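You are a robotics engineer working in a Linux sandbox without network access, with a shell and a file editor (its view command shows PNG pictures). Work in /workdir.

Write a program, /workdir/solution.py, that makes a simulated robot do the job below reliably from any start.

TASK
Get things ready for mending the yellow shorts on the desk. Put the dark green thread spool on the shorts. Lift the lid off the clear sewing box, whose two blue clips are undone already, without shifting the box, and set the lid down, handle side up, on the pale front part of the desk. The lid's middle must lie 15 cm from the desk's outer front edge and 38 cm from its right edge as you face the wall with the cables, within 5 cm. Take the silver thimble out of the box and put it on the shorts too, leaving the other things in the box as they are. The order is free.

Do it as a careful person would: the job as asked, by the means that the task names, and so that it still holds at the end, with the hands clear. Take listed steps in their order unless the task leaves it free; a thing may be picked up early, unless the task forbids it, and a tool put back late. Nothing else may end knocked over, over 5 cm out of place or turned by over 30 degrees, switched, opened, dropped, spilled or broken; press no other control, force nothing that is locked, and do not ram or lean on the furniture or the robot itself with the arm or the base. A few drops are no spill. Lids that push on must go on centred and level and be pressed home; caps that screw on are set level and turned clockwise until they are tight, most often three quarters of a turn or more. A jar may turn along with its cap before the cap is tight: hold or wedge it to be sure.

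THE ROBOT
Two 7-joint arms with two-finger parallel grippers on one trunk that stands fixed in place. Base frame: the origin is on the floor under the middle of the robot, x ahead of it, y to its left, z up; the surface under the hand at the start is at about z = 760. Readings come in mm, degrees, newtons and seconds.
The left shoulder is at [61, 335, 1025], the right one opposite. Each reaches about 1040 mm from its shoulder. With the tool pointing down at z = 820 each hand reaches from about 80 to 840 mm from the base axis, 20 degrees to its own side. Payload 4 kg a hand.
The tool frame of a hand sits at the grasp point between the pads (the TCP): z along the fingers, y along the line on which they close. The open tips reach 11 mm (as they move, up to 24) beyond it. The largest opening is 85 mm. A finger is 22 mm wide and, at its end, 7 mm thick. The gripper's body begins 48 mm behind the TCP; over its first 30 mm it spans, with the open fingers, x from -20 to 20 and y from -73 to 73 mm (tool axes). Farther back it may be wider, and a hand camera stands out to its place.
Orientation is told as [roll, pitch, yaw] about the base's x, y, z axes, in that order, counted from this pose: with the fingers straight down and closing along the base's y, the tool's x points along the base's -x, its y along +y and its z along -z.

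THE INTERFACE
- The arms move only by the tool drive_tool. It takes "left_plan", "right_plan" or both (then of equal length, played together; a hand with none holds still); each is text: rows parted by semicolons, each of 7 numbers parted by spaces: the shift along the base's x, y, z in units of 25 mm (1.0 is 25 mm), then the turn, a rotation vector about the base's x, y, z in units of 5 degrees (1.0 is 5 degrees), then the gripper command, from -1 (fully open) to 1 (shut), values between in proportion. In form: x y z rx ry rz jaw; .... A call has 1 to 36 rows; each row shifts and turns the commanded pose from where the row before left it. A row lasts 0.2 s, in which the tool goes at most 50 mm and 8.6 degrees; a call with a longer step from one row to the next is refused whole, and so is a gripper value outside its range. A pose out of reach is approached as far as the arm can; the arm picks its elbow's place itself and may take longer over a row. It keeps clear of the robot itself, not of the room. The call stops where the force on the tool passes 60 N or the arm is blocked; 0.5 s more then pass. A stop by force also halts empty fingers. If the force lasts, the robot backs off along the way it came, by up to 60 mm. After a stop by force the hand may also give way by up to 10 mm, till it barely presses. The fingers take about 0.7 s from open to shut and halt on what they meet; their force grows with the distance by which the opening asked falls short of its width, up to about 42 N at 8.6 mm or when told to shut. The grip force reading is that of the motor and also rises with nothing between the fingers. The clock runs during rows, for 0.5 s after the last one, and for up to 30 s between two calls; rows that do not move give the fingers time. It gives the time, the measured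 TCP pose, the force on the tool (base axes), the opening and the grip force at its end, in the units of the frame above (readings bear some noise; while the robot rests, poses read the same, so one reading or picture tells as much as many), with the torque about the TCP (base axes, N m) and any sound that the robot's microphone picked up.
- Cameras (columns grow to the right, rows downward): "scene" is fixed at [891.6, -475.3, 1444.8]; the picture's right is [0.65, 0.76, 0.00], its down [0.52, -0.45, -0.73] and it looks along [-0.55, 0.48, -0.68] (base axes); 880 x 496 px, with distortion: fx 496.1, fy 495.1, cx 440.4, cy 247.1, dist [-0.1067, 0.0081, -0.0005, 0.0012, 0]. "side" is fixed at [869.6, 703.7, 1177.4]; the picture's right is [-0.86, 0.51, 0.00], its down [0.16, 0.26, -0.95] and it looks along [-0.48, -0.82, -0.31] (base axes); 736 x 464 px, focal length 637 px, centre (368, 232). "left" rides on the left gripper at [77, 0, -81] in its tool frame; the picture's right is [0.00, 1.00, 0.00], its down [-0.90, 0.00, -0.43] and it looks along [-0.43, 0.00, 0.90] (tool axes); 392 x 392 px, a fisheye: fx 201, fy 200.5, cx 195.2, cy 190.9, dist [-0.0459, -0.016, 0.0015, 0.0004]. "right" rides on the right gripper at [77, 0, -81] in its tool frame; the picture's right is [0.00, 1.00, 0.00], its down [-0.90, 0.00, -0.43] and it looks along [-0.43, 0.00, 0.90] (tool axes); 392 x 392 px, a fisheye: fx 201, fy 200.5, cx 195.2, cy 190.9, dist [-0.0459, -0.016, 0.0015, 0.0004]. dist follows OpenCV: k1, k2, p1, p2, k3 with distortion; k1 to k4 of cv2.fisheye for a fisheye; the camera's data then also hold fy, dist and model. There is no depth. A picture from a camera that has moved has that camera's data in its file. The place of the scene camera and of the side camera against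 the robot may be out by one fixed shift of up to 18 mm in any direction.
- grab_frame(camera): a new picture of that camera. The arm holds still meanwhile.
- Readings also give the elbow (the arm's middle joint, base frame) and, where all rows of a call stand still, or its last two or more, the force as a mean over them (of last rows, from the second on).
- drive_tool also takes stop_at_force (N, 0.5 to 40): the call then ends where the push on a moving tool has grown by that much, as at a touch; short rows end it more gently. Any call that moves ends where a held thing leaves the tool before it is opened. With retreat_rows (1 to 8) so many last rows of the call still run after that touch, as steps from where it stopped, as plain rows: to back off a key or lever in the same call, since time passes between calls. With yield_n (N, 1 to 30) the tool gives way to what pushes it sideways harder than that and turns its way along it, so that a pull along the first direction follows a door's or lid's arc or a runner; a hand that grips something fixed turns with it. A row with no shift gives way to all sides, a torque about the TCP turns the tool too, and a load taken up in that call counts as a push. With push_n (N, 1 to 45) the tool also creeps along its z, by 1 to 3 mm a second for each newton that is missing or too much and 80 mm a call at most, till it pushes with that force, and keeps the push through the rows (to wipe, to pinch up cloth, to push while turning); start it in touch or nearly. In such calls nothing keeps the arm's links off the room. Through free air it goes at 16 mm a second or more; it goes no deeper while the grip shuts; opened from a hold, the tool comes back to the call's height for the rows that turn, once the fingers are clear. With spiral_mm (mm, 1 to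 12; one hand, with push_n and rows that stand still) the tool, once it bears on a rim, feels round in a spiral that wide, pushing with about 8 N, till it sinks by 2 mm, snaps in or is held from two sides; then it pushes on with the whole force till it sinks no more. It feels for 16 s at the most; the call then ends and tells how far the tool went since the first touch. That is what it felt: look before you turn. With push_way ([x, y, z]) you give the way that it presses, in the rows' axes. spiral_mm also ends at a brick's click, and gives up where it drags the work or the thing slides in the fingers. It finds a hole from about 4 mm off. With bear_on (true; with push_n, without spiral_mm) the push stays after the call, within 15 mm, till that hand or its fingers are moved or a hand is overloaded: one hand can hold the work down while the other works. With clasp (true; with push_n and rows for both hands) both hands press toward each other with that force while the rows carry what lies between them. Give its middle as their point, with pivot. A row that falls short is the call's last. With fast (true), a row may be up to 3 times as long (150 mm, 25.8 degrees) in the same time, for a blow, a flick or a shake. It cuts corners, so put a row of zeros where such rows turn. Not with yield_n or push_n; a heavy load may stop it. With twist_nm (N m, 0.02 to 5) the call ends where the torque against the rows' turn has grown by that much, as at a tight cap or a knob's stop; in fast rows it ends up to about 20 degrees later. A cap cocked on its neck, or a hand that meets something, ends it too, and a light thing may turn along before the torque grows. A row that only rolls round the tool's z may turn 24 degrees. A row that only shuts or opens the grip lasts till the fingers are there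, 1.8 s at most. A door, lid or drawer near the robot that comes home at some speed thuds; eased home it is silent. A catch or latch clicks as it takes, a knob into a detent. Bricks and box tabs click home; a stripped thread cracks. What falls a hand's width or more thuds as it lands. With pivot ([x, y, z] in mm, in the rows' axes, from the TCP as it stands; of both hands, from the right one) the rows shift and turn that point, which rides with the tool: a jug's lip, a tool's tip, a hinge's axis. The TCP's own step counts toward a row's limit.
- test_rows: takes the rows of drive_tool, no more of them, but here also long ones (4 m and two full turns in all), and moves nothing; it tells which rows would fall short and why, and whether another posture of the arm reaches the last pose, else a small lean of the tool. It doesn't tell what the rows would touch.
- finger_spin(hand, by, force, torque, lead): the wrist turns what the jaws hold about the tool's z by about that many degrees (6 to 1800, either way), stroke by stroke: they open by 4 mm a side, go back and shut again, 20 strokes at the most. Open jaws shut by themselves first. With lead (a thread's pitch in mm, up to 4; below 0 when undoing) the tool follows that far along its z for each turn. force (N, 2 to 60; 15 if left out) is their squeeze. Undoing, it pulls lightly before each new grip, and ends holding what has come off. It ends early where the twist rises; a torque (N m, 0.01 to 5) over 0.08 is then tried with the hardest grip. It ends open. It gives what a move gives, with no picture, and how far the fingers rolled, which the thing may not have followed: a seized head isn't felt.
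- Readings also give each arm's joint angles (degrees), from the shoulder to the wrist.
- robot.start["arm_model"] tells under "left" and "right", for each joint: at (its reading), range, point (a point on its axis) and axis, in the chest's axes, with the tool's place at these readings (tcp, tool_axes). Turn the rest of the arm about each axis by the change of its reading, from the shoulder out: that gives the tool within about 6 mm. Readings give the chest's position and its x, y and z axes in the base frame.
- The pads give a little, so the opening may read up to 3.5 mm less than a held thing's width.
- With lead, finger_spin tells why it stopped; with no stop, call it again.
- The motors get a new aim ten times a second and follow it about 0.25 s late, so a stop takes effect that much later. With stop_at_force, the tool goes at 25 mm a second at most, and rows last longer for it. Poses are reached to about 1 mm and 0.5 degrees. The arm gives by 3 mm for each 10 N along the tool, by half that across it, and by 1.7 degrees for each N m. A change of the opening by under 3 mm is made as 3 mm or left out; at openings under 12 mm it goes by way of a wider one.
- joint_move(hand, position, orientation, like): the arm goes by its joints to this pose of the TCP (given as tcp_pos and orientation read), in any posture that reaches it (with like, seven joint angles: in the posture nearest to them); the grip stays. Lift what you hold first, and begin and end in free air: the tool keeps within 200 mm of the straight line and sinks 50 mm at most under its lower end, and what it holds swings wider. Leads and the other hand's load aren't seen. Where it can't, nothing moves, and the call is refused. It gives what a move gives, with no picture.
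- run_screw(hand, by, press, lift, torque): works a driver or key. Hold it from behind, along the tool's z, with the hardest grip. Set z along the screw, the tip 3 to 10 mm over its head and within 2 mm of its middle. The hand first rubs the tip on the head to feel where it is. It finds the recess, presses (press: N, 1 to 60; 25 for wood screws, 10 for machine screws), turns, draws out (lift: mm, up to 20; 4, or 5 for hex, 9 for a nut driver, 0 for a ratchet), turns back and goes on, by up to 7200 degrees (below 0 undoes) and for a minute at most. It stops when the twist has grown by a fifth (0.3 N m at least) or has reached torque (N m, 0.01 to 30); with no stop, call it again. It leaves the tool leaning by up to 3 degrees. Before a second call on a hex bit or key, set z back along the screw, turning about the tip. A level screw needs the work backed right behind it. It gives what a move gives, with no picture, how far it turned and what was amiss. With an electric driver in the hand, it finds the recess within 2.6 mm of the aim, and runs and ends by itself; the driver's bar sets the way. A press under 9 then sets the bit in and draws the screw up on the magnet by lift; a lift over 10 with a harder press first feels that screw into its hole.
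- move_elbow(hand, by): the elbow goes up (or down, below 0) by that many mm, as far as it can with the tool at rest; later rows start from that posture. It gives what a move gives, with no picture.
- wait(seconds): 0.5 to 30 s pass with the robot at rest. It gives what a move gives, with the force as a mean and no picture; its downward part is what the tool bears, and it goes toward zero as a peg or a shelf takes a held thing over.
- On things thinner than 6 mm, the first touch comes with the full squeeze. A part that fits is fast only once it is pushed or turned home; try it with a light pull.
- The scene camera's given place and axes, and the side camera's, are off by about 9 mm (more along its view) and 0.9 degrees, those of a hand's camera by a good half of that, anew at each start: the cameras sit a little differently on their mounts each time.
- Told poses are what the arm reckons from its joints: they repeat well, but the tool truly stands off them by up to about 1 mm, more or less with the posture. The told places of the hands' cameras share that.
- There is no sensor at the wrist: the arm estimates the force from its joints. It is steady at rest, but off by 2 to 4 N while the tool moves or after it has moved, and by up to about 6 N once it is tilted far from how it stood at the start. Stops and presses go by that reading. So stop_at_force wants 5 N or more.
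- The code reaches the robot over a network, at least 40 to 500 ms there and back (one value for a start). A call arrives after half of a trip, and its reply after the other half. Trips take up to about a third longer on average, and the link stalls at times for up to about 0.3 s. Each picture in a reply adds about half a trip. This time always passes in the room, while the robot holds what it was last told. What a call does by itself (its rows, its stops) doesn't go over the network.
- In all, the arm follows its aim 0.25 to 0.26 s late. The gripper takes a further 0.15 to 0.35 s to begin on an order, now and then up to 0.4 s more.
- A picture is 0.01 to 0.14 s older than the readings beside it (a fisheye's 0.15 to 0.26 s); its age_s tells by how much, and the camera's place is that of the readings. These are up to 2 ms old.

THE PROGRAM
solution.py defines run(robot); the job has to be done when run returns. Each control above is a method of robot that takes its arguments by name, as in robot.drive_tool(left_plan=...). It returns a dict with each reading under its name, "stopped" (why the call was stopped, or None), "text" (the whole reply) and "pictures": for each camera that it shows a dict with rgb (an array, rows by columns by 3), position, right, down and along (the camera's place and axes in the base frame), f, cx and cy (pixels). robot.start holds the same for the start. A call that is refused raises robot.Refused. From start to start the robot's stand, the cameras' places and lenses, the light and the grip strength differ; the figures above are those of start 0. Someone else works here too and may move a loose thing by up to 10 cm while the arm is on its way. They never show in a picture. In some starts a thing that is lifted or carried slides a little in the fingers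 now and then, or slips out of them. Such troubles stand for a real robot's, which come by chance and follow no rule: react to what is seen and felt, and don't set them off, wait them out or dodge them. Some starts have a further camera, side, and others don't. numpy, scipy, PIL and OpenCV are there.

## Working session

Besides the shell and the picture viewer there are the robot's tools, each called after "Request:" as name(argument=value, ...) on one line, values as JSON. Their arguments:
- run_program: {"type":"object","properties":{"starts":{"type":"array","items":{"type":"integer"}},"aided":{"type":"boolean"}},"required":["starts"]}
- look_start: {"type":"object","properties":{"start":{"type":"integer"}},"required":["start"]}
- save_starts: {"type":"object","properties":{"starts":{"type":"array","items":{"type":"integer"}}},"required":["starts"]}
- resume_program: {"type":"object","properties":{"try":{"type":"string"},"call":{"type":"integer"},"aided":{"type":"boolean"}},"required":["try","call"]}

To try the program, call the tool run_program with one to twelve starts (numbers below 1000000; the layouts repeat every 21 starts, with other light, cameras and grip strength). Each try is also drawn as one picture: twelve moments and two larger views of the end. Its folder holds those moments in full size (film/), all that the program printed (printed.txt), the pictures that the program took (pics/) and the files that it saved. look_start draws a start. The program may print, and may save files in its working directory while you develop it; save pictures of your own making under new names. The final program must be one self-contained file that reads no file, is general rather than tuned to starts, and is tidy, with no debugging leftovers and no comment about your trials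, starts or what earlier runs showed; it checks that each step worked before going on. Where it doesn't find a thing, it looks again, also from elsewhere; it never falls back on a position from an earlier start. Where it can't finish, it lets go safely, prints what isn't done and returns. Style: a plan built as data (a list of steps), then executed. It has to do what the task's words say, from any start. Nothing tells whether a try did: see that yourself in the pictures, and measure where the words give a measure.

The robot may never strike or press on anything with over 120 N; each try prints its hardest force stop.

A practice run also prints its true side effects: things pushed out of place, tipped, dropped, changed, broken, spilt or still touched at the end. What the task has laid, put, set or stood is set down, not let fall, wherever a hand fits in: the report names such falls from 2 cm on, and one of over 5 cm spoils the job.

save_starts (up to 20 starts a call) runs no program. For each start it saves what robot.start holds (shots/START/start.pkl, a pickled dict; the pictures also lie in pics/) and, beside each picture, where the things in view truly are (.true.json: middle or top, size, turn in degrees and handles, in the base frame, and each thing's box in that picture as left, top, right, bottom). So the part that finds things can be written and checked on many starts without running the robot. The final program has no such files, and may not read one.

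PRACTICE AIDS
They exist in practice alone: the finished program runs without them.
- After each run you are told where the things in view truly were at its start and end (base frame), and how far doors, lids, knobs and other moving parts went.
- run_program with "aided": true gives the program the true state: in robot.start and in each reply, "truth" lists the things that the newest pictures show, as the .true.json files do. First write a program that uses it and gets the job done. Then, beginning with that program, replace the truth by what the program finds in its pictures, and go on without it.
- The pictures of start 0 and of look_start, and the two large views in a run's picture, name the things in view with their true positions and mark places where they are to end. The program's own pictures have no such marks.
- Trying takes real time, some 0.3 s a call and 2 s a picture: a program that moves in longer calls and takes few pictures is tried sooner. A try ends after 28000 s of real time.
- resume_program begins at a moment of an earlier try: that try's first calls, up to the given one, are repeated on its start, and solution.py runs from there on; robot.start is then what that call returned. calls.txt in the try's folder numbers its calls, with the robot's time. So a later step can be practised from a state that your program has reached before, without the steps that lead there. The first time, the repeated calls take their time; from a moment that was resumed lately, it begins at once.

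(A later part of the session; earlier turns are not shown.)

View /workdir/v/m.png

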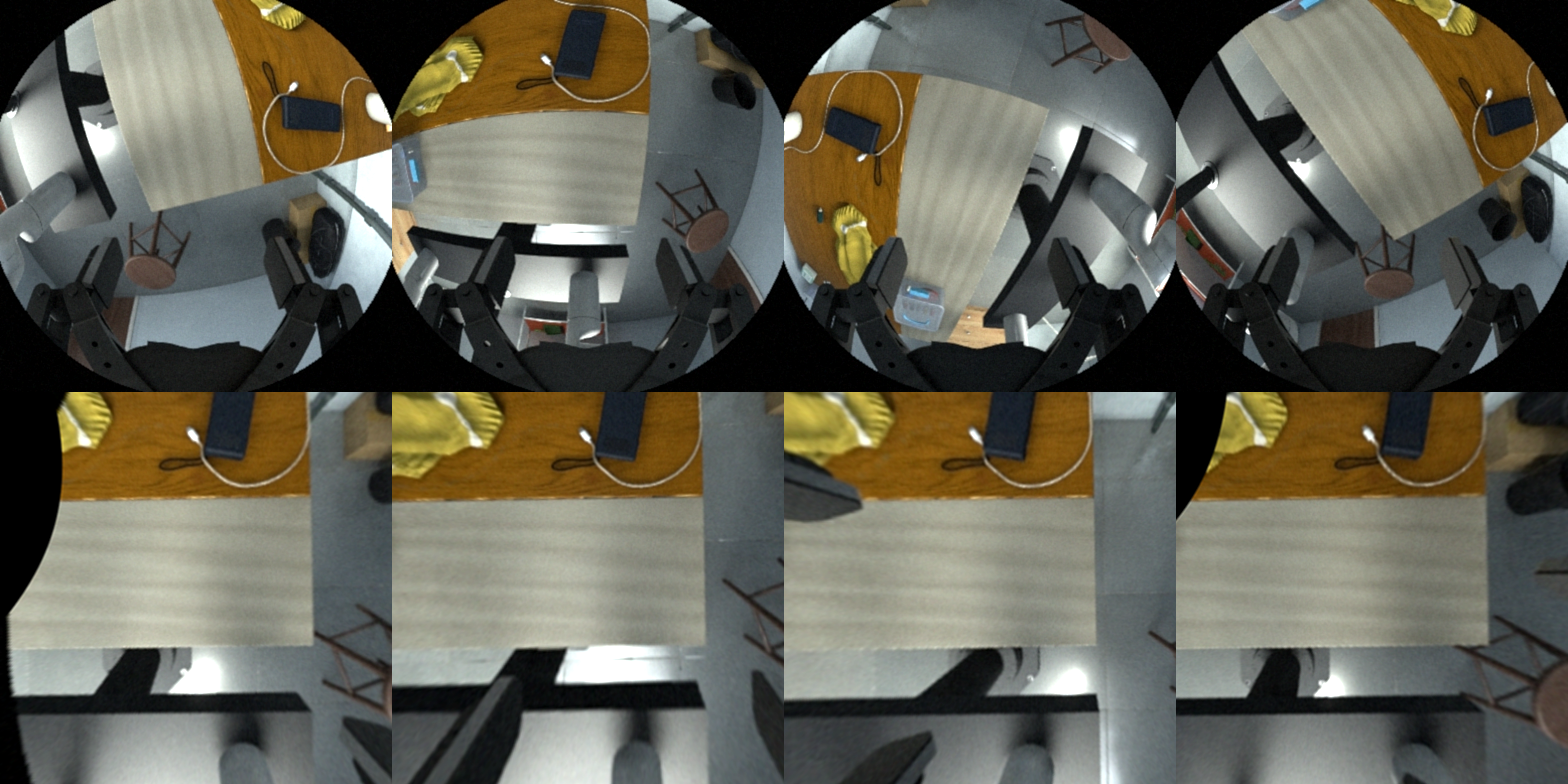

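```bash
cd /workdir && cat src/a_head.py src/b_see.py
```

```text
"""Gets things ready for mending: the spool and the thimble go onto the shorts, the lid onto the desk.

Lengths are in mm and angles in degrees, in the robot's base frame. A hand's attitude is given as
(yaw, lean, roll); at a yaw of 180 its camera is on the side away from the robot, and a lean tips the
fingers toward the camera's side. PLAN, at the end of the file, lists the steps.
"""
import functools
import itertools
from collections import namedtuple

import cv2
import numpy as np
from scipy.ndimage import map_coordinates
from scipy.optimize import least_squares
from scipy.spatial.transform import Rotation

UP = np.array([0.0, 0.0, 1.0])
DESK = 760.0

# Where the lid's middle is to lie.
LID_FROM_FRONT, LID_FROM_RIGHT, LID_TOLERANCE = 150.0, 380.0, 50.0

# Sizes of the things.
SPOOL_RADIUS = 12.5
THIMBLE_RADIUS, THIMBLE_HEIGHT = 9.5, 22.0
BOX_FLOOR, BOX_HEIGHT = 4.0, 85.0
BOX_INSIDE = np.array([76.0, 111.0])     # half sizes at the floor; the walls flare by 4 mm
BOX_OUTSIDE = np.array([88.0, 158.0])    # half sizes with the lid and the open clips
RIM_HEIGHT = 83.0                        # of the rim's centre line
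LID_HALF = np.array([87.0, 122.0])
LID_SEAT, LID_FACE = 77.0, 12.3          # its lower edge when on the box; its top face over that edge
HANDLE_OVER_FACE, HANDLE_REACH = 3.7, 41.5
CLOTH = 3.0                              # thickness of the shorts where they lie flat

# The hands.
FULL_OPENING = 85.0
WRIST_TO_TCP = 310.0
CAMERA_ON_TOOL = np.array([77.0, 0.0, -81.0])
CLEAR_SIGHT = np.array([-0.3, 0.0, 0.954])      # from the camera, past the fingers
TRAVEL_HEIGHT = DESK + 145.0
TOOL_DOWN = np.diag([-1.0, 1.0, -1.0])


class Trouble(Exception):
    """A step did not work out; it may be tried again."""


def turned(heading):
    return Rotation.from_euler("z", heading, degrees=True).as_matrix()


def attitude(yaw, lean=0.0, roll=0.0):
    """The tool's axes as columns."""
    return Rotation.from_euler("xyz", [roll, lean, yaw], degrees=True).as_matrix() @ TOOL_DOWN


def wrapped(angle, period=360.0):
    return (angle + period / 2) % period - period / 2


def at_height(point, z):
    return np.array([point[0], point[1], z], float)


def apart(a, b):
    """Distance seen from above."""
    return float(np.hypot(a[0] - b[0], a[1] - b[1]))


def placed(points, pose):
    """Points of a thing in the base frame; a pose is (x, y, z, heading, tilt about y, tilt about x)."""
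    return points @ Rotation.from_euler("ZYX", pose[3:], degrees=True).as_matrix().T + pose[:3]


# ---------------------------------------------------------------------------------------- shapes

def handle_line():
    """Centre line of the lid's handle, from the middle of its hinge; it bulges toward +y."""
    angle = np.linspace(0.08, np.pi - 0.08, 44)
    cos, sin = np.cos(angle), np.sin(angle)
    scale = (np.abs(cos) ** 2.55 + sin ** 2.55) ** (-1 / 2.55)
    return np.stack([45 * scale * cos, 42 * scale * sin, 0 * angle], axis=1)


def rim_line(half=(82.4, 116.8), radius=22.0):
    """Centre line of the box's rim, a rounded rectangle."""
    corners = []
    for k, signs in enumerate([(1, 1), (-1, 1), (-1, -1), (1, -1)]):
        angle = np.linspace(0, np.pi / 2, 5) + k * np.pi / 2
        corners.append(np.multiply(signs, np.subtract(half, radius))
                       + radius * np.stack([np.cos(angle), np.sin(angle)], axis=1))
    line = np.vstack([part for k in range(4) for part in
                      (corners[k], np.linspace(corners[k][-1], corners[(k + 1) % 4][0], 20)[1:-1])])
    return np.c_[line, np.zeros(len(line))]


Outline = namedtuple("Outline", "line radius feature contrast")
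HANDLE = Outline(handle_line(), 4.0, "cyan", 14.0)
RIM = Outline(rim_line(), 2.5, "grey", 8.0)


def tip_reach(opening):
    """How far the finger tips stand beyond the TCP; the fingers swing on 57 mm links."""
    return 24.3 - 57.15 + np.sqrt(57.15 ** 2 - (opening / 2 - 5) ** 2)


@functools.cache
def hand_parts(opening):
    """Points on the hand in tool axes, part by part: two fingers, two linkages, the palm, the rest."""
    tip, inner, knuckle = tip_reach(opening), opening / 2, 63 + 0.12 * opening
    finger = [(11, inner, tip), (11, inner + 7, tip), (11, inner + 7, tip - 6), (11, inner + 13, tip - 7),
              (11, inner + 13, tip - 22), (14, inner + 13, tip - 38), (11, inner, tip - 38)]
    linkage = [*np.linspace((14, inner + 31, tip - 43), (14, knuckle, -70), 9), (14, knuckle, -82),
               (20, inner, tip - 38), (20, 8, -85)]
    parts = [np.array([(x * across, y * side, z) for x, y, z in part for across in (-1, 0, 1)])
             for part in (finger, linkage) for side in (-1, 1)]
    palm = [(x, y * side, z) for x in (-20, 20) for side in (-1, 1) for y, z in ((20, -48), (42, -85))]
    housings = [(x, y, z) for y in (-17, 0, 17)
                for x, z in ((-53, -82), (-53, -102), (-53, -122), (-31, -82), (66, -95), (89, -83), (99, -105))]
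    wrist = [(40 * np.cos(a), 40 * np.sin(a), z) for a in np.arange(12) * np.pi / 6 for z in (-100, -150)]
    return parts + [np.array(palm, float), np.array(housings + wrist, float)]


def seen_from_box(points, box):
    return (points - at_height(box, DESK)) @ turned(box[3])


def is_in_box(point, box):
    return box is not None and (np.abs(seen_from_box(point, box)[:2]) < BOX_INSIDE + 4).all()


def gap_to_box(points, box, inside):
    """Least distance of the points from the walls of the box, which they are to be inside or outside of."""
    local = seen_from_box(points, box)
    if inside:
        flare = 4 * np.clip(local[:, 2:] / BOX_HEIGHT, 0, 1)
        past = np.abs(local[:, :2]) - (BOX_INSIDE + flare - 18)
        gap = 18 - np.linalg.norm(np.maximum(past, 0), axis=1) - np.minimum(past.max(1), 0)
    else:
        gap = (np.abs(local[:, :2]) - BOX_OUTSIDE).max(1)
    over = local[:, 2] - BOX_HEIGHT
    return np.where(over > 0, np.hypot(np.maximum(gap, 0), over), gap).min()


# ---------------------------------------------------------------------------------------- seeing

class Patch:
    """A rectangle of square cells seen from above; rows run along its x, columns along its y."""

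    def __init__(self, centre, half, cell, heading=0.0):
        self.centre, self.cell, self.axes = np.asarray(centre[:2], float), cell, turned(heading)[:2, :2]
        self.x, self.y = (np.arange(-round(h / cell), round(h / cell) + 1) * cell for h in half)
        self.xy = np.stack(np.meshgrid(self.x, self.y, indexing="ij"), axis=-1) @ self.axes.T + self.centre

    def points(self, z):
        return np.dstack([self.xy, np.full(self.xy.shape[:2], z)])

    def disc(self, radius):
        size = 2 * round(radius / self.cell) + 1
        return cv2.getStructuringElement(cv2.MORPH_ELLIPSE, (size, size))

    def depth_inside(self, mask):
        return cv2.distanceTransform(mask.astype(np.uint8), cv2.DIST_L2, 5) * self.cell

    def sample(self, values, points, beyond):
        cells = ((np.atleast_2d(points)[:, :2] - self.centre) @ self.axes - (self.x[0], self.y[0])) / self.cell
        return map_coordinates(values, cells.T, order=1, cval=beyond)

    def peak(self, score):
        index = np.unravel_index(np.argmax(score), score.shape)
        return self.xy[index], float(score[index])


class View:
    """A picture that can be read at points in the room. What the own hand hides reads as NaN."""

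    def __init__(self, picture, hand=None):
        self.picture = picture
        self.mount = hand.mount if hand else np.zeros(6)
        rgb = cv2.GaussianBlur(picture["rgb"].astype(np.float32), (0, 0), 0.7)
        if hand:
            rgb[self._hidden_by(hand)] = np.nan
        red, green, blue = np.moveaxis(rgb + 6, -1, 0)
        self.features = {"green": np.log(green / red), "blue": np.log(blue / green), "sheen": np.log(blue + 19),
                         "grey": (red + green + blue) / 3, "cyan": (green + blue) / 2 - red}

    def _hidden_by(self, hand):
        rows, columns = self.picture["rgb"].shape[:2]
        hidden = np.ones((rows, columns), np.uint8)
        middle = (round(self.picture["cx"]), round(self.picture["cy"]))
        cv2.circle(hidden, middle, round(1.03 * self.picture["f"]), 0, -1)
        for part in hand_parts(hand.width)[:-1]:
            pixels = self.project(part @ hand.pose.axes.T + hand.pose.position)
            cv2.fillConvexPoly(hidden, cv2.convexHull(np.round(pixels).astype(np.int32)), 1)
        margin = 11 if self.mount.any() else 27
        return cv2.dilate(hidden, cv2.getStructuringElement(cv2.MORPH_ELLIPSE, (margin, margin))) > 0

    def frame(self, mount=None):
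        """The camera's place and axes (as rows), corrected for how it sits on its mount."""
        mount = self.mount if mount is None else mount
        axes = np.array([self.picture[name] for name in ("right", "down", "along")], float)
        return (self.picture["position"] + mount[:3] @ axes,
                Rotation.from_rotvec(mount[3:], degrees=True).as_matrix().T @ axes)

    def project(self, points, mount=None):
        place, axes = self.frame(mount)
        x, y, z = np.moveaxis((points - place) @ axes.T, -1, 0)
        lens, k = self.picture, self.picture.get("dist", np.zeros(5))
        if lens.get("model") == "fisheye":
            radius = np.hypot(x, y) + 1e-9
            angle = np.minimum(np.arctan2(radius, z), np.pi / 2)
            scale = angle * np.polyval([*k[3::-1], 1], angle ** 2) / radius
            u, v = x * scale, y * scale
        else:
            depth = np.where(z > 0.7 * np.hypot(x, y), z, np.nan)
            x, y = x / depth, y / depth
            r2 = x * x + y * y
            scale = np.polyval([k[4], k[1], k[0], 1], r2)
            u = x * scale + 2 * k[2] * x * y + k[3] * (r2 + 2 * x * x)
            v = y * scale + 2 * k[3] * x * y + k[2] * (r2 + 2 * y * y)
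        return np.stack([lens["cx"] + lens["f"] * u, lens["cy"] + lens.get("fy", lens["f"]) * v], axis=-1)

    def read_pixels(self, feature, pixels):
        pixels = np.nan_to_num(pixels, nan=-9.0)
        return map_coordinates(self.features[feature], [pixels[..., 1], pixels[..., 0]], order=1, cval=np.nan)

    def read(self, points, *features):
        pixels = self.project(points)
        values = [self.read_pixels(feature, pixels) for feature in features]
        return values if len(values) > 1 else values[0]


def mean_seen(values, axis, least=1):
    """Mean of what is not NaN; NaN where fewer than `least` values were seen."""
    count = np.isfinite(values).sum(axis)
    return np.where(count >= least, np.nansum(values, axis) / np.maximum(count, 1), np.nan)


def is_wood(green, blue):
    return (green < -0.2) & (blue < -0.55)


def is_yellow(green, blue):
    return (green > -0.225) & (green < 0.12) & (blue < -0.45)


Desk = namedtuple("Desk", "corner heading")     # the front right corner; the heading points at the wall


def find_seam(view):
    """A point on the line where the pale part of the desk meets the brown part, and the desk's heading."""
    patch = Patch((550, -150), (450, 700), 3)
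    green, blue = view.read(patch.points(DESK), "green", "blue")
    points = patch.xy[1:-1][is_wood(green, blue)[2:] & (blue > -0.3)[:-2]]
    best = np.zeros(len(points), bool)
    for heading in np.arange(-25, 25.1, 0.5):
        offsets = points @ turned(heading)[:2, 0]
        counts, edges = np.histogram(offsets, np.arange(-400, 1400, 4))
        on_line = np.abs(offsets - edges[np.argmax(counts)] - 2) < 5
        best = on_line if on_line.sum() > best.sum() else best
    if best.sum() < 80:
        return None
    slope = np.polyfit(points[best, 1], points[best, 0], 1)[0]
    return points[best].mean(0), -np.degrees(np.arctan(slope))


def find_desk(view):
    """The right edge is where the brown wood ends, the front edge the first long edge before the seam."""
    seam = find_seam(view)
    if seam is None:
        return None
    origin, heading = seam
    patch = Patch(origin, (450, 900), 3, heading)
    green, blue, grey = view.read(patch.points(DESK), "green", "blue", "grey")
    wood = np.where(np.isnan(green), np.nan, is_wood(green, blue))
    share = mean_seen(wood[(patch.x > 12) & (patch.x < 300)], 0, least=25)
    windows = np.lib.stride_tricks.sliding_window_view(share, 28)
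    drop = np.nan_to_num(mean_seen(windows[:, 22:], 1, 6) - mean_seen(windows[:, :22], 1, 8))
    if drop.max() < 0.65:
        return None
    right = patch.y[np.argmax(drop) + 22] - patch.cell / 2

    columns = (patch.y > right + 40) & (patch.y < right + 560)
    colour = np.stack([green, blue, np.log(grey)], axis=-1)[:, columns]
    change = np.linalg.norm(colour[3:] - colour[:-3], axis=-1)
    x = patch.x[:-3] + 1.5 * patch.cell
    seen = [row[np.isfinite(row)] for row in change]
    strength = np.array([np.percentile(row, 35) if len(row) > 50 else np.nan for row in seen])
    for i in np.flatnonzero(x < -60)[:3:-1]:
        if strength[i] > 0.09:
            front = x[i - 3 + np.nanargmax(strength[i - 3:i + 1])]
            return Desk(origin + turned(heading)[:2, :2] @ (front, right), heading)
    return None


Shorts = namedtuple("Shorts", "middle patch bare covered shade")


def find_shorts(view):
    """The largest yellow area: how far each cell is inside its bare cloth, and inside its outline."""
    patch = Patch(view.frame()[0], (450, 550), 2)
    green, blue, grey = view.read(patch.points(DESK + CLOTH), "green", "blue", "grey")
    yellow = cv2.medianBlur(is_yellow(green, blue).astype(np.uint8), 5)
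    yellow = cv2.morphologyEx(yellow, cv2.MORPH_CLOSE, patch.disc(5))
    outlines = cv2.findContours(yellow, cv2.RETR_EXTERNAL, cv2.CHAIN_APPROX_NONE)[0]
    outline = max(outlines, key=cv2.contourArea, default=None)
    if outline is None or cv2.contourArea(outline) * patch.cell ** 2 < 20000:
        return None
    covered = cv2.drawContours(np.zeros_like(yellow), [outline], -1, 1, -1)
    shade = np.nan_to_num(np.log(grey), nan=np.nanmean(np.log(grey))).astype(np.float32)
    return Shorts(at_height(patch.xy[covered > 0].mean(0), DESK + CLOTH), patch,
                  patch.depth_inside(covered & yellow), patch.depth_inside(covered), shade)


def lies_on(shorts, point, margin):
    return shorts.patch.sample(shorts.covered, point, 0)[0] > margin


def free_spot(shorts, radius, near, avoid):
    """A place on the shorts with bare, unfolded cloth all round it, well away from the point to avoid."""
    patch = shorts.patch
    creases = np.hypot(*np.gradient(cv2.GaussianBlur(shorts.shade, (0, 0), 2.5 / patch.cell), patch.cell))
    disc = patch.disc(radius).astype(np.float32)
    folded = np.sqrt(cv2.filter2D(creases ** 2, -1, disc / disc.sum()).clip(0))
    score = np.minimum(shorts.bare, radius + 20) - 2500 * folded - 0.2 * np.linalg.norm(patch.xy - near[:2], axis=-1)
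    if avoid is not None:
        score -= 2 * np.maximum(0, 85 - np.linalg.norm(patch.xy - avoid[:2], axis=-1))
    spot, best = patch.peak(np.where(shorts.bare > radius, score, -np.inf))
    if not np.isfinite(best):
        raise Trouble("there is no free place on the shorts")
    return at_height(spot, DESK + CLOTH)


Spool = namedtuple("Spool", "centre heading")   # its axis is the y axis turned by the heading


def find_spool(view, near, reach):
    """The dark green patch that has the size of the lying spool."""
    patch = Patch(near, (reach, reach), 1.0 if reach < 200 else 2.0)
    green, blue, grey = view.read(patch.points(DESK + SPOOL_RADIUS), "green", "blue", "grey")
    thread = (green > 0.16) & (green - blue > 0.22) & (blue > -0.4) & (grey < 75)
    thread = cv2.medianBlur(thread.astype(np.uint8), 5)
    thread = cv2.morphologyEx(thread, cv2.MORPH_CLOSE, patch.disc(4))
    count, labels, stats, _ = cv2.connectedComponentsWithStats(thread)
    found = []
    for label in range(1, count):
        if not 450 < stats[label, cv2.CC_STAT_AREA] * patch.cell ** 2 < 3200:
            continue
        inside = labels == label
        variances, axes = np.linalg.eigh(np.cov(patch.xy[inside].T))
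        width, length = np.sqrt(12 * variances)
        tint = np.median(green[inside]) - 2 * max(np.median(blue[inside]), 0)
        if 38 < length < 78 and 12 < width < 0.85 * length and tint > 0.2:
            heading = wrapped(np.degrees(np.arctan2(-axes[0, 1], axes[1, 1])), 180)
            centre = at_height(patch.xy[inside].mean(0), DESK + SPOOL_RADIUS)
            found.append((tint, Spool(centre, heading)))
    return max(found, key=lambda item: item[0])[1] if found else None


def find_handle(view, near, reach, heights):
    """Rough pose of the thin blue bow, taken to lie level at one of the heights."""
    patch = Patch(near, (reach, reach), 2.5)
    best, pose = 0.55, None
    for z in heights:
        green = np.nan_to_num(view.read(patch.points(z), "green"), nan=1.0).clip(0.08, 1).astype(np.float32)
        ridge = cv2.morphologyEx(green, cv2.MORPH_TOPHAT, patch.disc(9))
        ridge = cv2.GaussianBlur(np.minimum(ridge, 0.2) / 0.2, (0, 0), 0.8)
        for heading in np.arange(-180, 180, 6.0):
            cells = np.round(HANDLE.line @ turned(heading).T / patch.cell).astype(int) + 22
            template = np.zeros((45, 45), np.float32)
            np.add.at(template, (cells[:, 0], cells[:, 1]), 1 / len(cells))
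            centre, match = patch.peak(cv2.filter2D(ridge, -1, template, borderType=cv2.BORDER_CONSTANT))
            if match > best:
                best, pose = match, np.array([*centre, z, heading, 0, 0])
    return pose


def handle_sag(view, gripped, heading):
    """How far the hinge of the held handle hangs below the point where it is gripped."""
    angles = np.arange(-6, 76, 3)
    line = HANDLE.line - (0, HANDLE_REACH, 0)
    blueness = [mean_seen(view.read(placed(line, [*gripped, heading, 0, angle]), "green"), 0) for angle in angles]
    return HANDLE_REACH * np.sin(np.radians(angles[np.argmax(np.nan_to_num(blueness))]))


def trace(view, outline, pose, mount, slack):
    """Across each point of the expected line: the pixel where the real line runs, and that direction."""
    pixels = view.project(placed(outline.line, pose), mount)
    across = np.gradient(pixels, axis=0)[:, ::-1] * (-1, 1)
    across /= np.linalg.norm(across, axis=1, keepdims=True) + 1e-9
    span = slack + view.picture["f"] * outline.radius / np.linalg.norm(pose[:3] - view.frame()[0])
    steps = np.arange(-round(2 * span), round(2 * span) + 1) / 2
    profile = view.read_pixels(outline.feature, pixels[:, None] + steps[:, None] * across[:, None])
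    seen = np.isfinite(profile).all(1)
    profile = np.nan_to_num(profile)
    ground, crest = np.maximum(profile[:, :3].mean(1), profile[:, -3:].mean(1)), profile.max(1)
    weight = np.maximum(profile - (ground + crest)[:, None] / 2, 0) + 1e-9
    offset = weight @ steps / weight.sum(1)
    return pixels + offset[:, None] * across, across, seen & (crest - ground > outline.contrast)


Fit = namedtuple("Fit", "poses mount matched")
LEVEL, ANY_WAY = (True, True, False, True, False, False), (True,) * 6


def fit_outlines(views, things, free=LEVEL, mount=None, slacks=(12, 8, 5, 4)):
    """Fits (outline, pose) pairs to the views. Given a first guess of the camera's mount, fits that too.

    `matched` is, for each thing and view, the share of its line that was found where the fit puts it.
    """
    outlines, poses = [thing[0] for thing in things], np.array([thing[1] for thing in things], float)
    free = np.tile(free, (len(things), 1))
    count = free.sum()
    pairs = list(itertools.product(range(len(things)), views))

    def unpack(values):
        guess = poses.copy()
        guess[free] = values[:count]
        return guess, None if mount is None else values[count:]

    def misses(values):
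        guess, seat = unpack(values)
        return [((view.project(placed(outlines[k].line, guess[k]), seat) - pixels) * across).sum(1)[good]
                for (k, view), (pixels, across, good) in zip(pairs, traces)]

    def residuals(values):
        priors = [(values[:count] - poses[free]) / 30]
        if mount is not None:
            priors.append(values[count:] / (8, 8, 8, 1, 1, 1))
        return np.concatenate(misses(values) + priors)

    values = np.r_[poses[free], [] if mount is None else mount]
    for slack in slacks:
        guess, seat = unpack(values)
        traces = [trace(view, outlines[k], guess[k], seat, slack) for k, view in pairs]
        values = least_squares(residuals, values, loss="cauchy", f_scale=slack / 5).x
    matched = [(np.abs(miss) < 1.8).sum() / len(outlines[k].line) for (k, _), miss in zip(pairs, misses(values))]
    return Fit(*unpack(values), np.reshape(matched, (len(things), len(views))))


def glints(view, patch):
    """From 0 to 1 for each cell: how sharply the picture changes there, at half a thimble's height."""
    sheen = view.read(patch.points(DESK + CLOTH + THIMBLE_HEIGHT / 2), "sheen").astype(np.float32)
    slope = np.hypot(*np.gradient(cv2.GaussianBlur(sheen, (0, 0), 0.9 / patch.cell), patch.cell))
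    return np.clip(slope / 0.035 - 0.25, 0, 1)


def find_thimble(views, patch, allowed=True):
    """How well the best small island of sharp edges matches, and its place.

    Glare moves from view to view, so only edges that the views share are counted.
    """
    edges = np.sort([glints(view, patch) for view in views], axis=0)
    shared = np.nan_to_num(mean_seen(edges[:-1], 0, least=len(views) - 1))
    offsets = np.arange(-20, 20.1, patch.cell)
    radius = np.hypot(*np.meshgrid(offsets, offsets))
    disc, ring = (mask / mask.sum() for mask in (radius < THIMBLE_RADIUS, (radius > 14) & (radius < 20)))
    score = cv2.filter2D(shared, -1, disc) - 2 * cv2.filter2D(np.nan_to_num(edges[0]), -1, ring)
    centre, match = patch.peak(np.where(allowed, score, -1))
    for _ in range(4):
        weight = shared * (np.linalg.norm(patch.xy - centre, axis=-1) < 14) + 1e-12
        centre = np.average(patch.xy.reshape(-1, 2), axis=0, weights=weight.ravel())
    return match, centre


Clutter = namedtuple("Clutter", "patch gap")


def find_clutter(views, thimble):
    """How far each place round the thimble is from anything that has not the colour of the ground."""
    patch = Patch(thimble, (70, 70), 1.0)
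    radius = np.linalg.norm(patch.xy - thimble[:2], axis=-1)
    votes = []
    for view in views:
        colour = np.dstack(view.read(patch.points(thimble[2] + 10), "green", "blue", "sheen"))
        change = colour - np.nanmedian(colour[(radius > 14) & (radius < 22)], axis=0)
        votes.append((np.abs(change[..., :2]) > (0.16, 0.3)).any(-1) | (change[..., 2] < -0.45))
    things = cv2.medianBlur(((np.mean(votes, 0) > 0.8) & (radius > 14)).astype(np.uint8), 5)
    return Clutter(patch, patch.depth_inside(1 - things))
```

```bash
cd /workdir && cat src/c_hand.py
```

```text
# ---------------------------------------------------------------------------------------- moving

class Pose(namedtuple("Pose", "position angles")):
    """The TCP's position and the hand's (yaw, lean, roll)."""

    @property
    def axes(self):
        return attitude(*self.angles)

    def raised(self, by):
        return Pose(self.position + by * UP, self.angles)

    def at_least(self, z):
        return self.raised(max(0.0, z - self.position[2]))

    def toward(self, other, share):
        change = wrapped(np.subtract(other.angles, self.angles))
        return Pose(self.position + share * (other.position - self.position), self.angles + share * change)


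# The opening on the way in, the thing's width, the opening asked to hold it, and the widths that mean it is held.
Grip = namedtuple("Grip", "thing wide width squeeze held")
SPOOL_BY_ENDS = Grip("spool", 85.0, 58.0, 45.0, (52.0, 64.0))
SPOOL_BY_SIDES = Grip("spool", 50.0, 25.0, 13.0, (18.0, 29.0))
LID_BY_HANDLE = Grip("lid", 22.0, 8.0, 0.0, (4.0, 12.0))
THIMBLE_NARROWLY = Grip("thimble", 31.0, 18.0, 8.0, (11.5, 25.0))
THIMBLE_WIDELY = THIMBLE_NARROWLY._replace(wide=42.0)


class Hand:
    """One arm with its gripper and its camera."""

    def __init__(self, robot, side):
        self.robot, self.side, self.sign = robot, side, 1 if side == "left" else -1
        self.shoulder = np.array([61.0, 335.0 * self.sign, 1025.0])
        self.mount = np.zeros(6)
        self.opening = FULL_OPENING
        self.partner = self.grip = self.taken_at = None
        self._note(robot.start)

    def _note(self, reply):
        self.pose = Pose(np.array(reply[self.side + "_tcp_pos"]), np.array(reply[self.side + "_orientation"][::-1]))
        self.width = reply[self.side + "_width"]
        self.parked = False

    def _call(self, control, **arguments):
        try:
            return getattr(self.robot, control)(**arguments)
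        except self.robot.Refused as refusal:
            raise Trouble(f"the {self.side} arm refused: {refusal}") from refusal

    def look(self):
        return View(self._call("grab_frame", camera=self.side)["pictures"][self.side], self)

    # What the arm can do.

    def easy_yaw(self, point):
        """The yaw at which the last joint is in the middle of its range."""
        return 180 + np.degrees(np.arctan2(point[1] - self.shoulder[1], point[0] - self.shoulder[0]))

    def twist(self, pose):
        return wrapped(pose.angles[0] - self.easy_yaw(pose.position))

    def strain(self, pose):
        """How awkward the pose, and coming down to it, is for the arm; infinite if it is out of reach."""
        wrist = pose.position - WRIST_TO_TCP * pose.axes[:, 2] - self.shoulder
        rise = max(0.0, TRAVEL_HEIGHT - pose.position[2])
        far = max(np.linalg.norm(wrist), np.linalg.norm(wrist + rise * UP))
        near, twist = np.hypot(wrist[0], wrist[1]), abs(self.twist(pose))
        if far > 728 or near < 250 or wrist[0] < 120 or twist > 115:
            return np.inf
        return twist / 12 + max(0, far - 660) / 5 + max(0, 340 - near) / 8

    # Plain moves.

    def _rows(self, poses, step):
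        """Rows for straight moves that start and end gently and never turn the wrist through its stop."""
        rows, last = [], self.pose
        for pose in poses:
            start, shift = last, pose.position - last.position
            turn = wrapped(np.subtract(pose.angles, start.angles))
            turn[0] = (self.easy_yaw(pose.position) + self.twist(pose)
                       - self.easy_yaw(start.position) - self.twist(start))
            count = int(max(1, np.ceil(np.linalg.norm(shift) / step), np.ceil(np.abs(turn).sum() / 8)))
            paces = np.ones(count) if count < 3 else np.r_[0.35, 0.75, np.ones(count - 2), 0.75, 0.35]
            for share in np.cumsum(paces) / paces.sum():
                now = Pose(start.position + share * shift, start.angles + share * turn)
                spin = Rotation.from_matrix(now.axes @ last.axes.T).as_rotvec(degrees=True)
                rows.append([*(now.position - last.position) / 25, *spin / 5])
                last = now
        return rows + [[0] * 6]

    def _drive(self, rows, **options):
        jaw = 1 - 2 * self.opening / FULL_OPENING
        for first in range(0, len(rows), 36):
            plan = "; ".join(" ".join(f"{value:.4f}" for value in (*row, jaw)) for row in rows[first:first + 36])
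            reply = self._call("drive_tool", **{self.side + "_plan": plan}, **options)
            self._note(reply)
            if reply["stopped"]:
                return True
        return False

    def _is_at(self, pose):
        return (np.linalg.norm(self.pose.position - pose.position) < 5
                and Rotation.from_matrix(self.pose.axes @ pose.axes.T).magnitude() < np.radians(3))

    def move(self, *poses, step=40.0, force=None):
        """Goes through the poses, `step` mm a row. Given a force, tells whether a touch ended the move."""
        stopped = self._drive(self._rows(poses, step), **({"stop_at_force": force} if force else {}))
        if self.grip and self.width < self.grip.held[0]:
            thing, self.grip = self.grip.thing, None
            raise Trouble(f"the {thing} has slipped out of the fingers")
        if not (stopped and force) and not self._is_at(poses[-1]):
            raise Trouble(f"the {self.side} hand did not get where it was sent")
        return stopped

    def feel_down(self, pose, step=4.0):
        """Creeps down to the pose. The force reading wanders, so an early touch has to repeat itself."""
        force, before = 6.0, np.inf
        while self.move(pose, step=step, force=force):
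            z = self.pose.position[2]
            if z < pose.position[2] + 5 or z > before - 2.5:
                return True
            force, before = 9.0, z
        return False

    def set_opening(self, opening):
        self.opening = min(opening, FULL_OPENING)
        self._drive([[0] * 6])

    def rise(self, z=TRAVEL_HEIGHT):
        if self.pose.position[2] < z - 5:
            self.move(self.pose.at_least(z), step=25)

    def swing(self, pose):
        """Goes by its joints, high above the desk, into the plain posture with the elbow up."""
        outward = self.sign * (self.easy_yaw(pose.position) - 180)
        yaw, lean, roll = map(float, wrapped(np.array(pose.angles, float)))
        like = [-outward, 20, 0, 90, 0, 70, -self.sign * self.twist(pose)]
        self._note(self._call("joint_move", hand=self.side, position=pose.position.tolist(),
                              orientation=[roll, lean, yaw], like=list(map(float, like))))
        if not self._is_at(pose):
            raise Trouble(f"the {self.side} arm did not swing to where it was sent")

    def park(self):
        if not self.parked:
            position = np.array([430.0, 470.0 * self.sign, 1080.0])
            pose = Pose(position, (self.easy_yaw(position), 0, 0))
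            if self.pose.position[2] < TRAVEL_HEIGHT + 55:
                self.travel(pose, alone=False)
            self.swing(pose)
            self.parked = True

    def travel(self, pose, opening=FULL_OPENING, alone=True):
        """Takes the empty hand up, over everything on the desk and down to the pose."""
        if alone:
            self.partner.park()
        self.rise()
        self.opening = opening
        above = pose.at_least(TRAVEL_HEIGHT)
        try:
            self.move(above)
        except Trouble:
            self.swing(pose.at_least(TRAVEL_HEIGHT + 55))
        if not self._is_at(pose):
            self.move(pose, step=25)

    # Handling things.

    def take(self, grip):
        self.set_opening(grip.squeeze)
        if not grip.held[0] < self.width < grip.held[1]:
            self.set_opening(grip.wide)
            raise Trouble(f"the fingers did not get hold of the {grip.thing}")
        self.grip, self.taken_at = grip, self.pose

    def set_down(self, pose, level, margin=15.0):
        """Carries the load with the TCP at that level, feels the last `margin` mm down and lets go."""
        self.move(self.pose.at_least(level), step=12)
        self.move(pose.at_least(level), step=20)
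        self.move(pose.raised(margin), step=15)
        if self.feel_down(pose, step=3):
            self.move(self.pose.raised(0.8))
        self.grip = None
        self.set_opening(self.width + 13)
        self.move(self.pose.raised(35), step=10)

    def let_go(self):
        """Puts back what the hand still holds and takes it up, clear of everything."""
        if self.grip:
            self.set_down(self.taken_at, TRAVEL_HEIGHT + 20, margin=45)
        self.rise()
```

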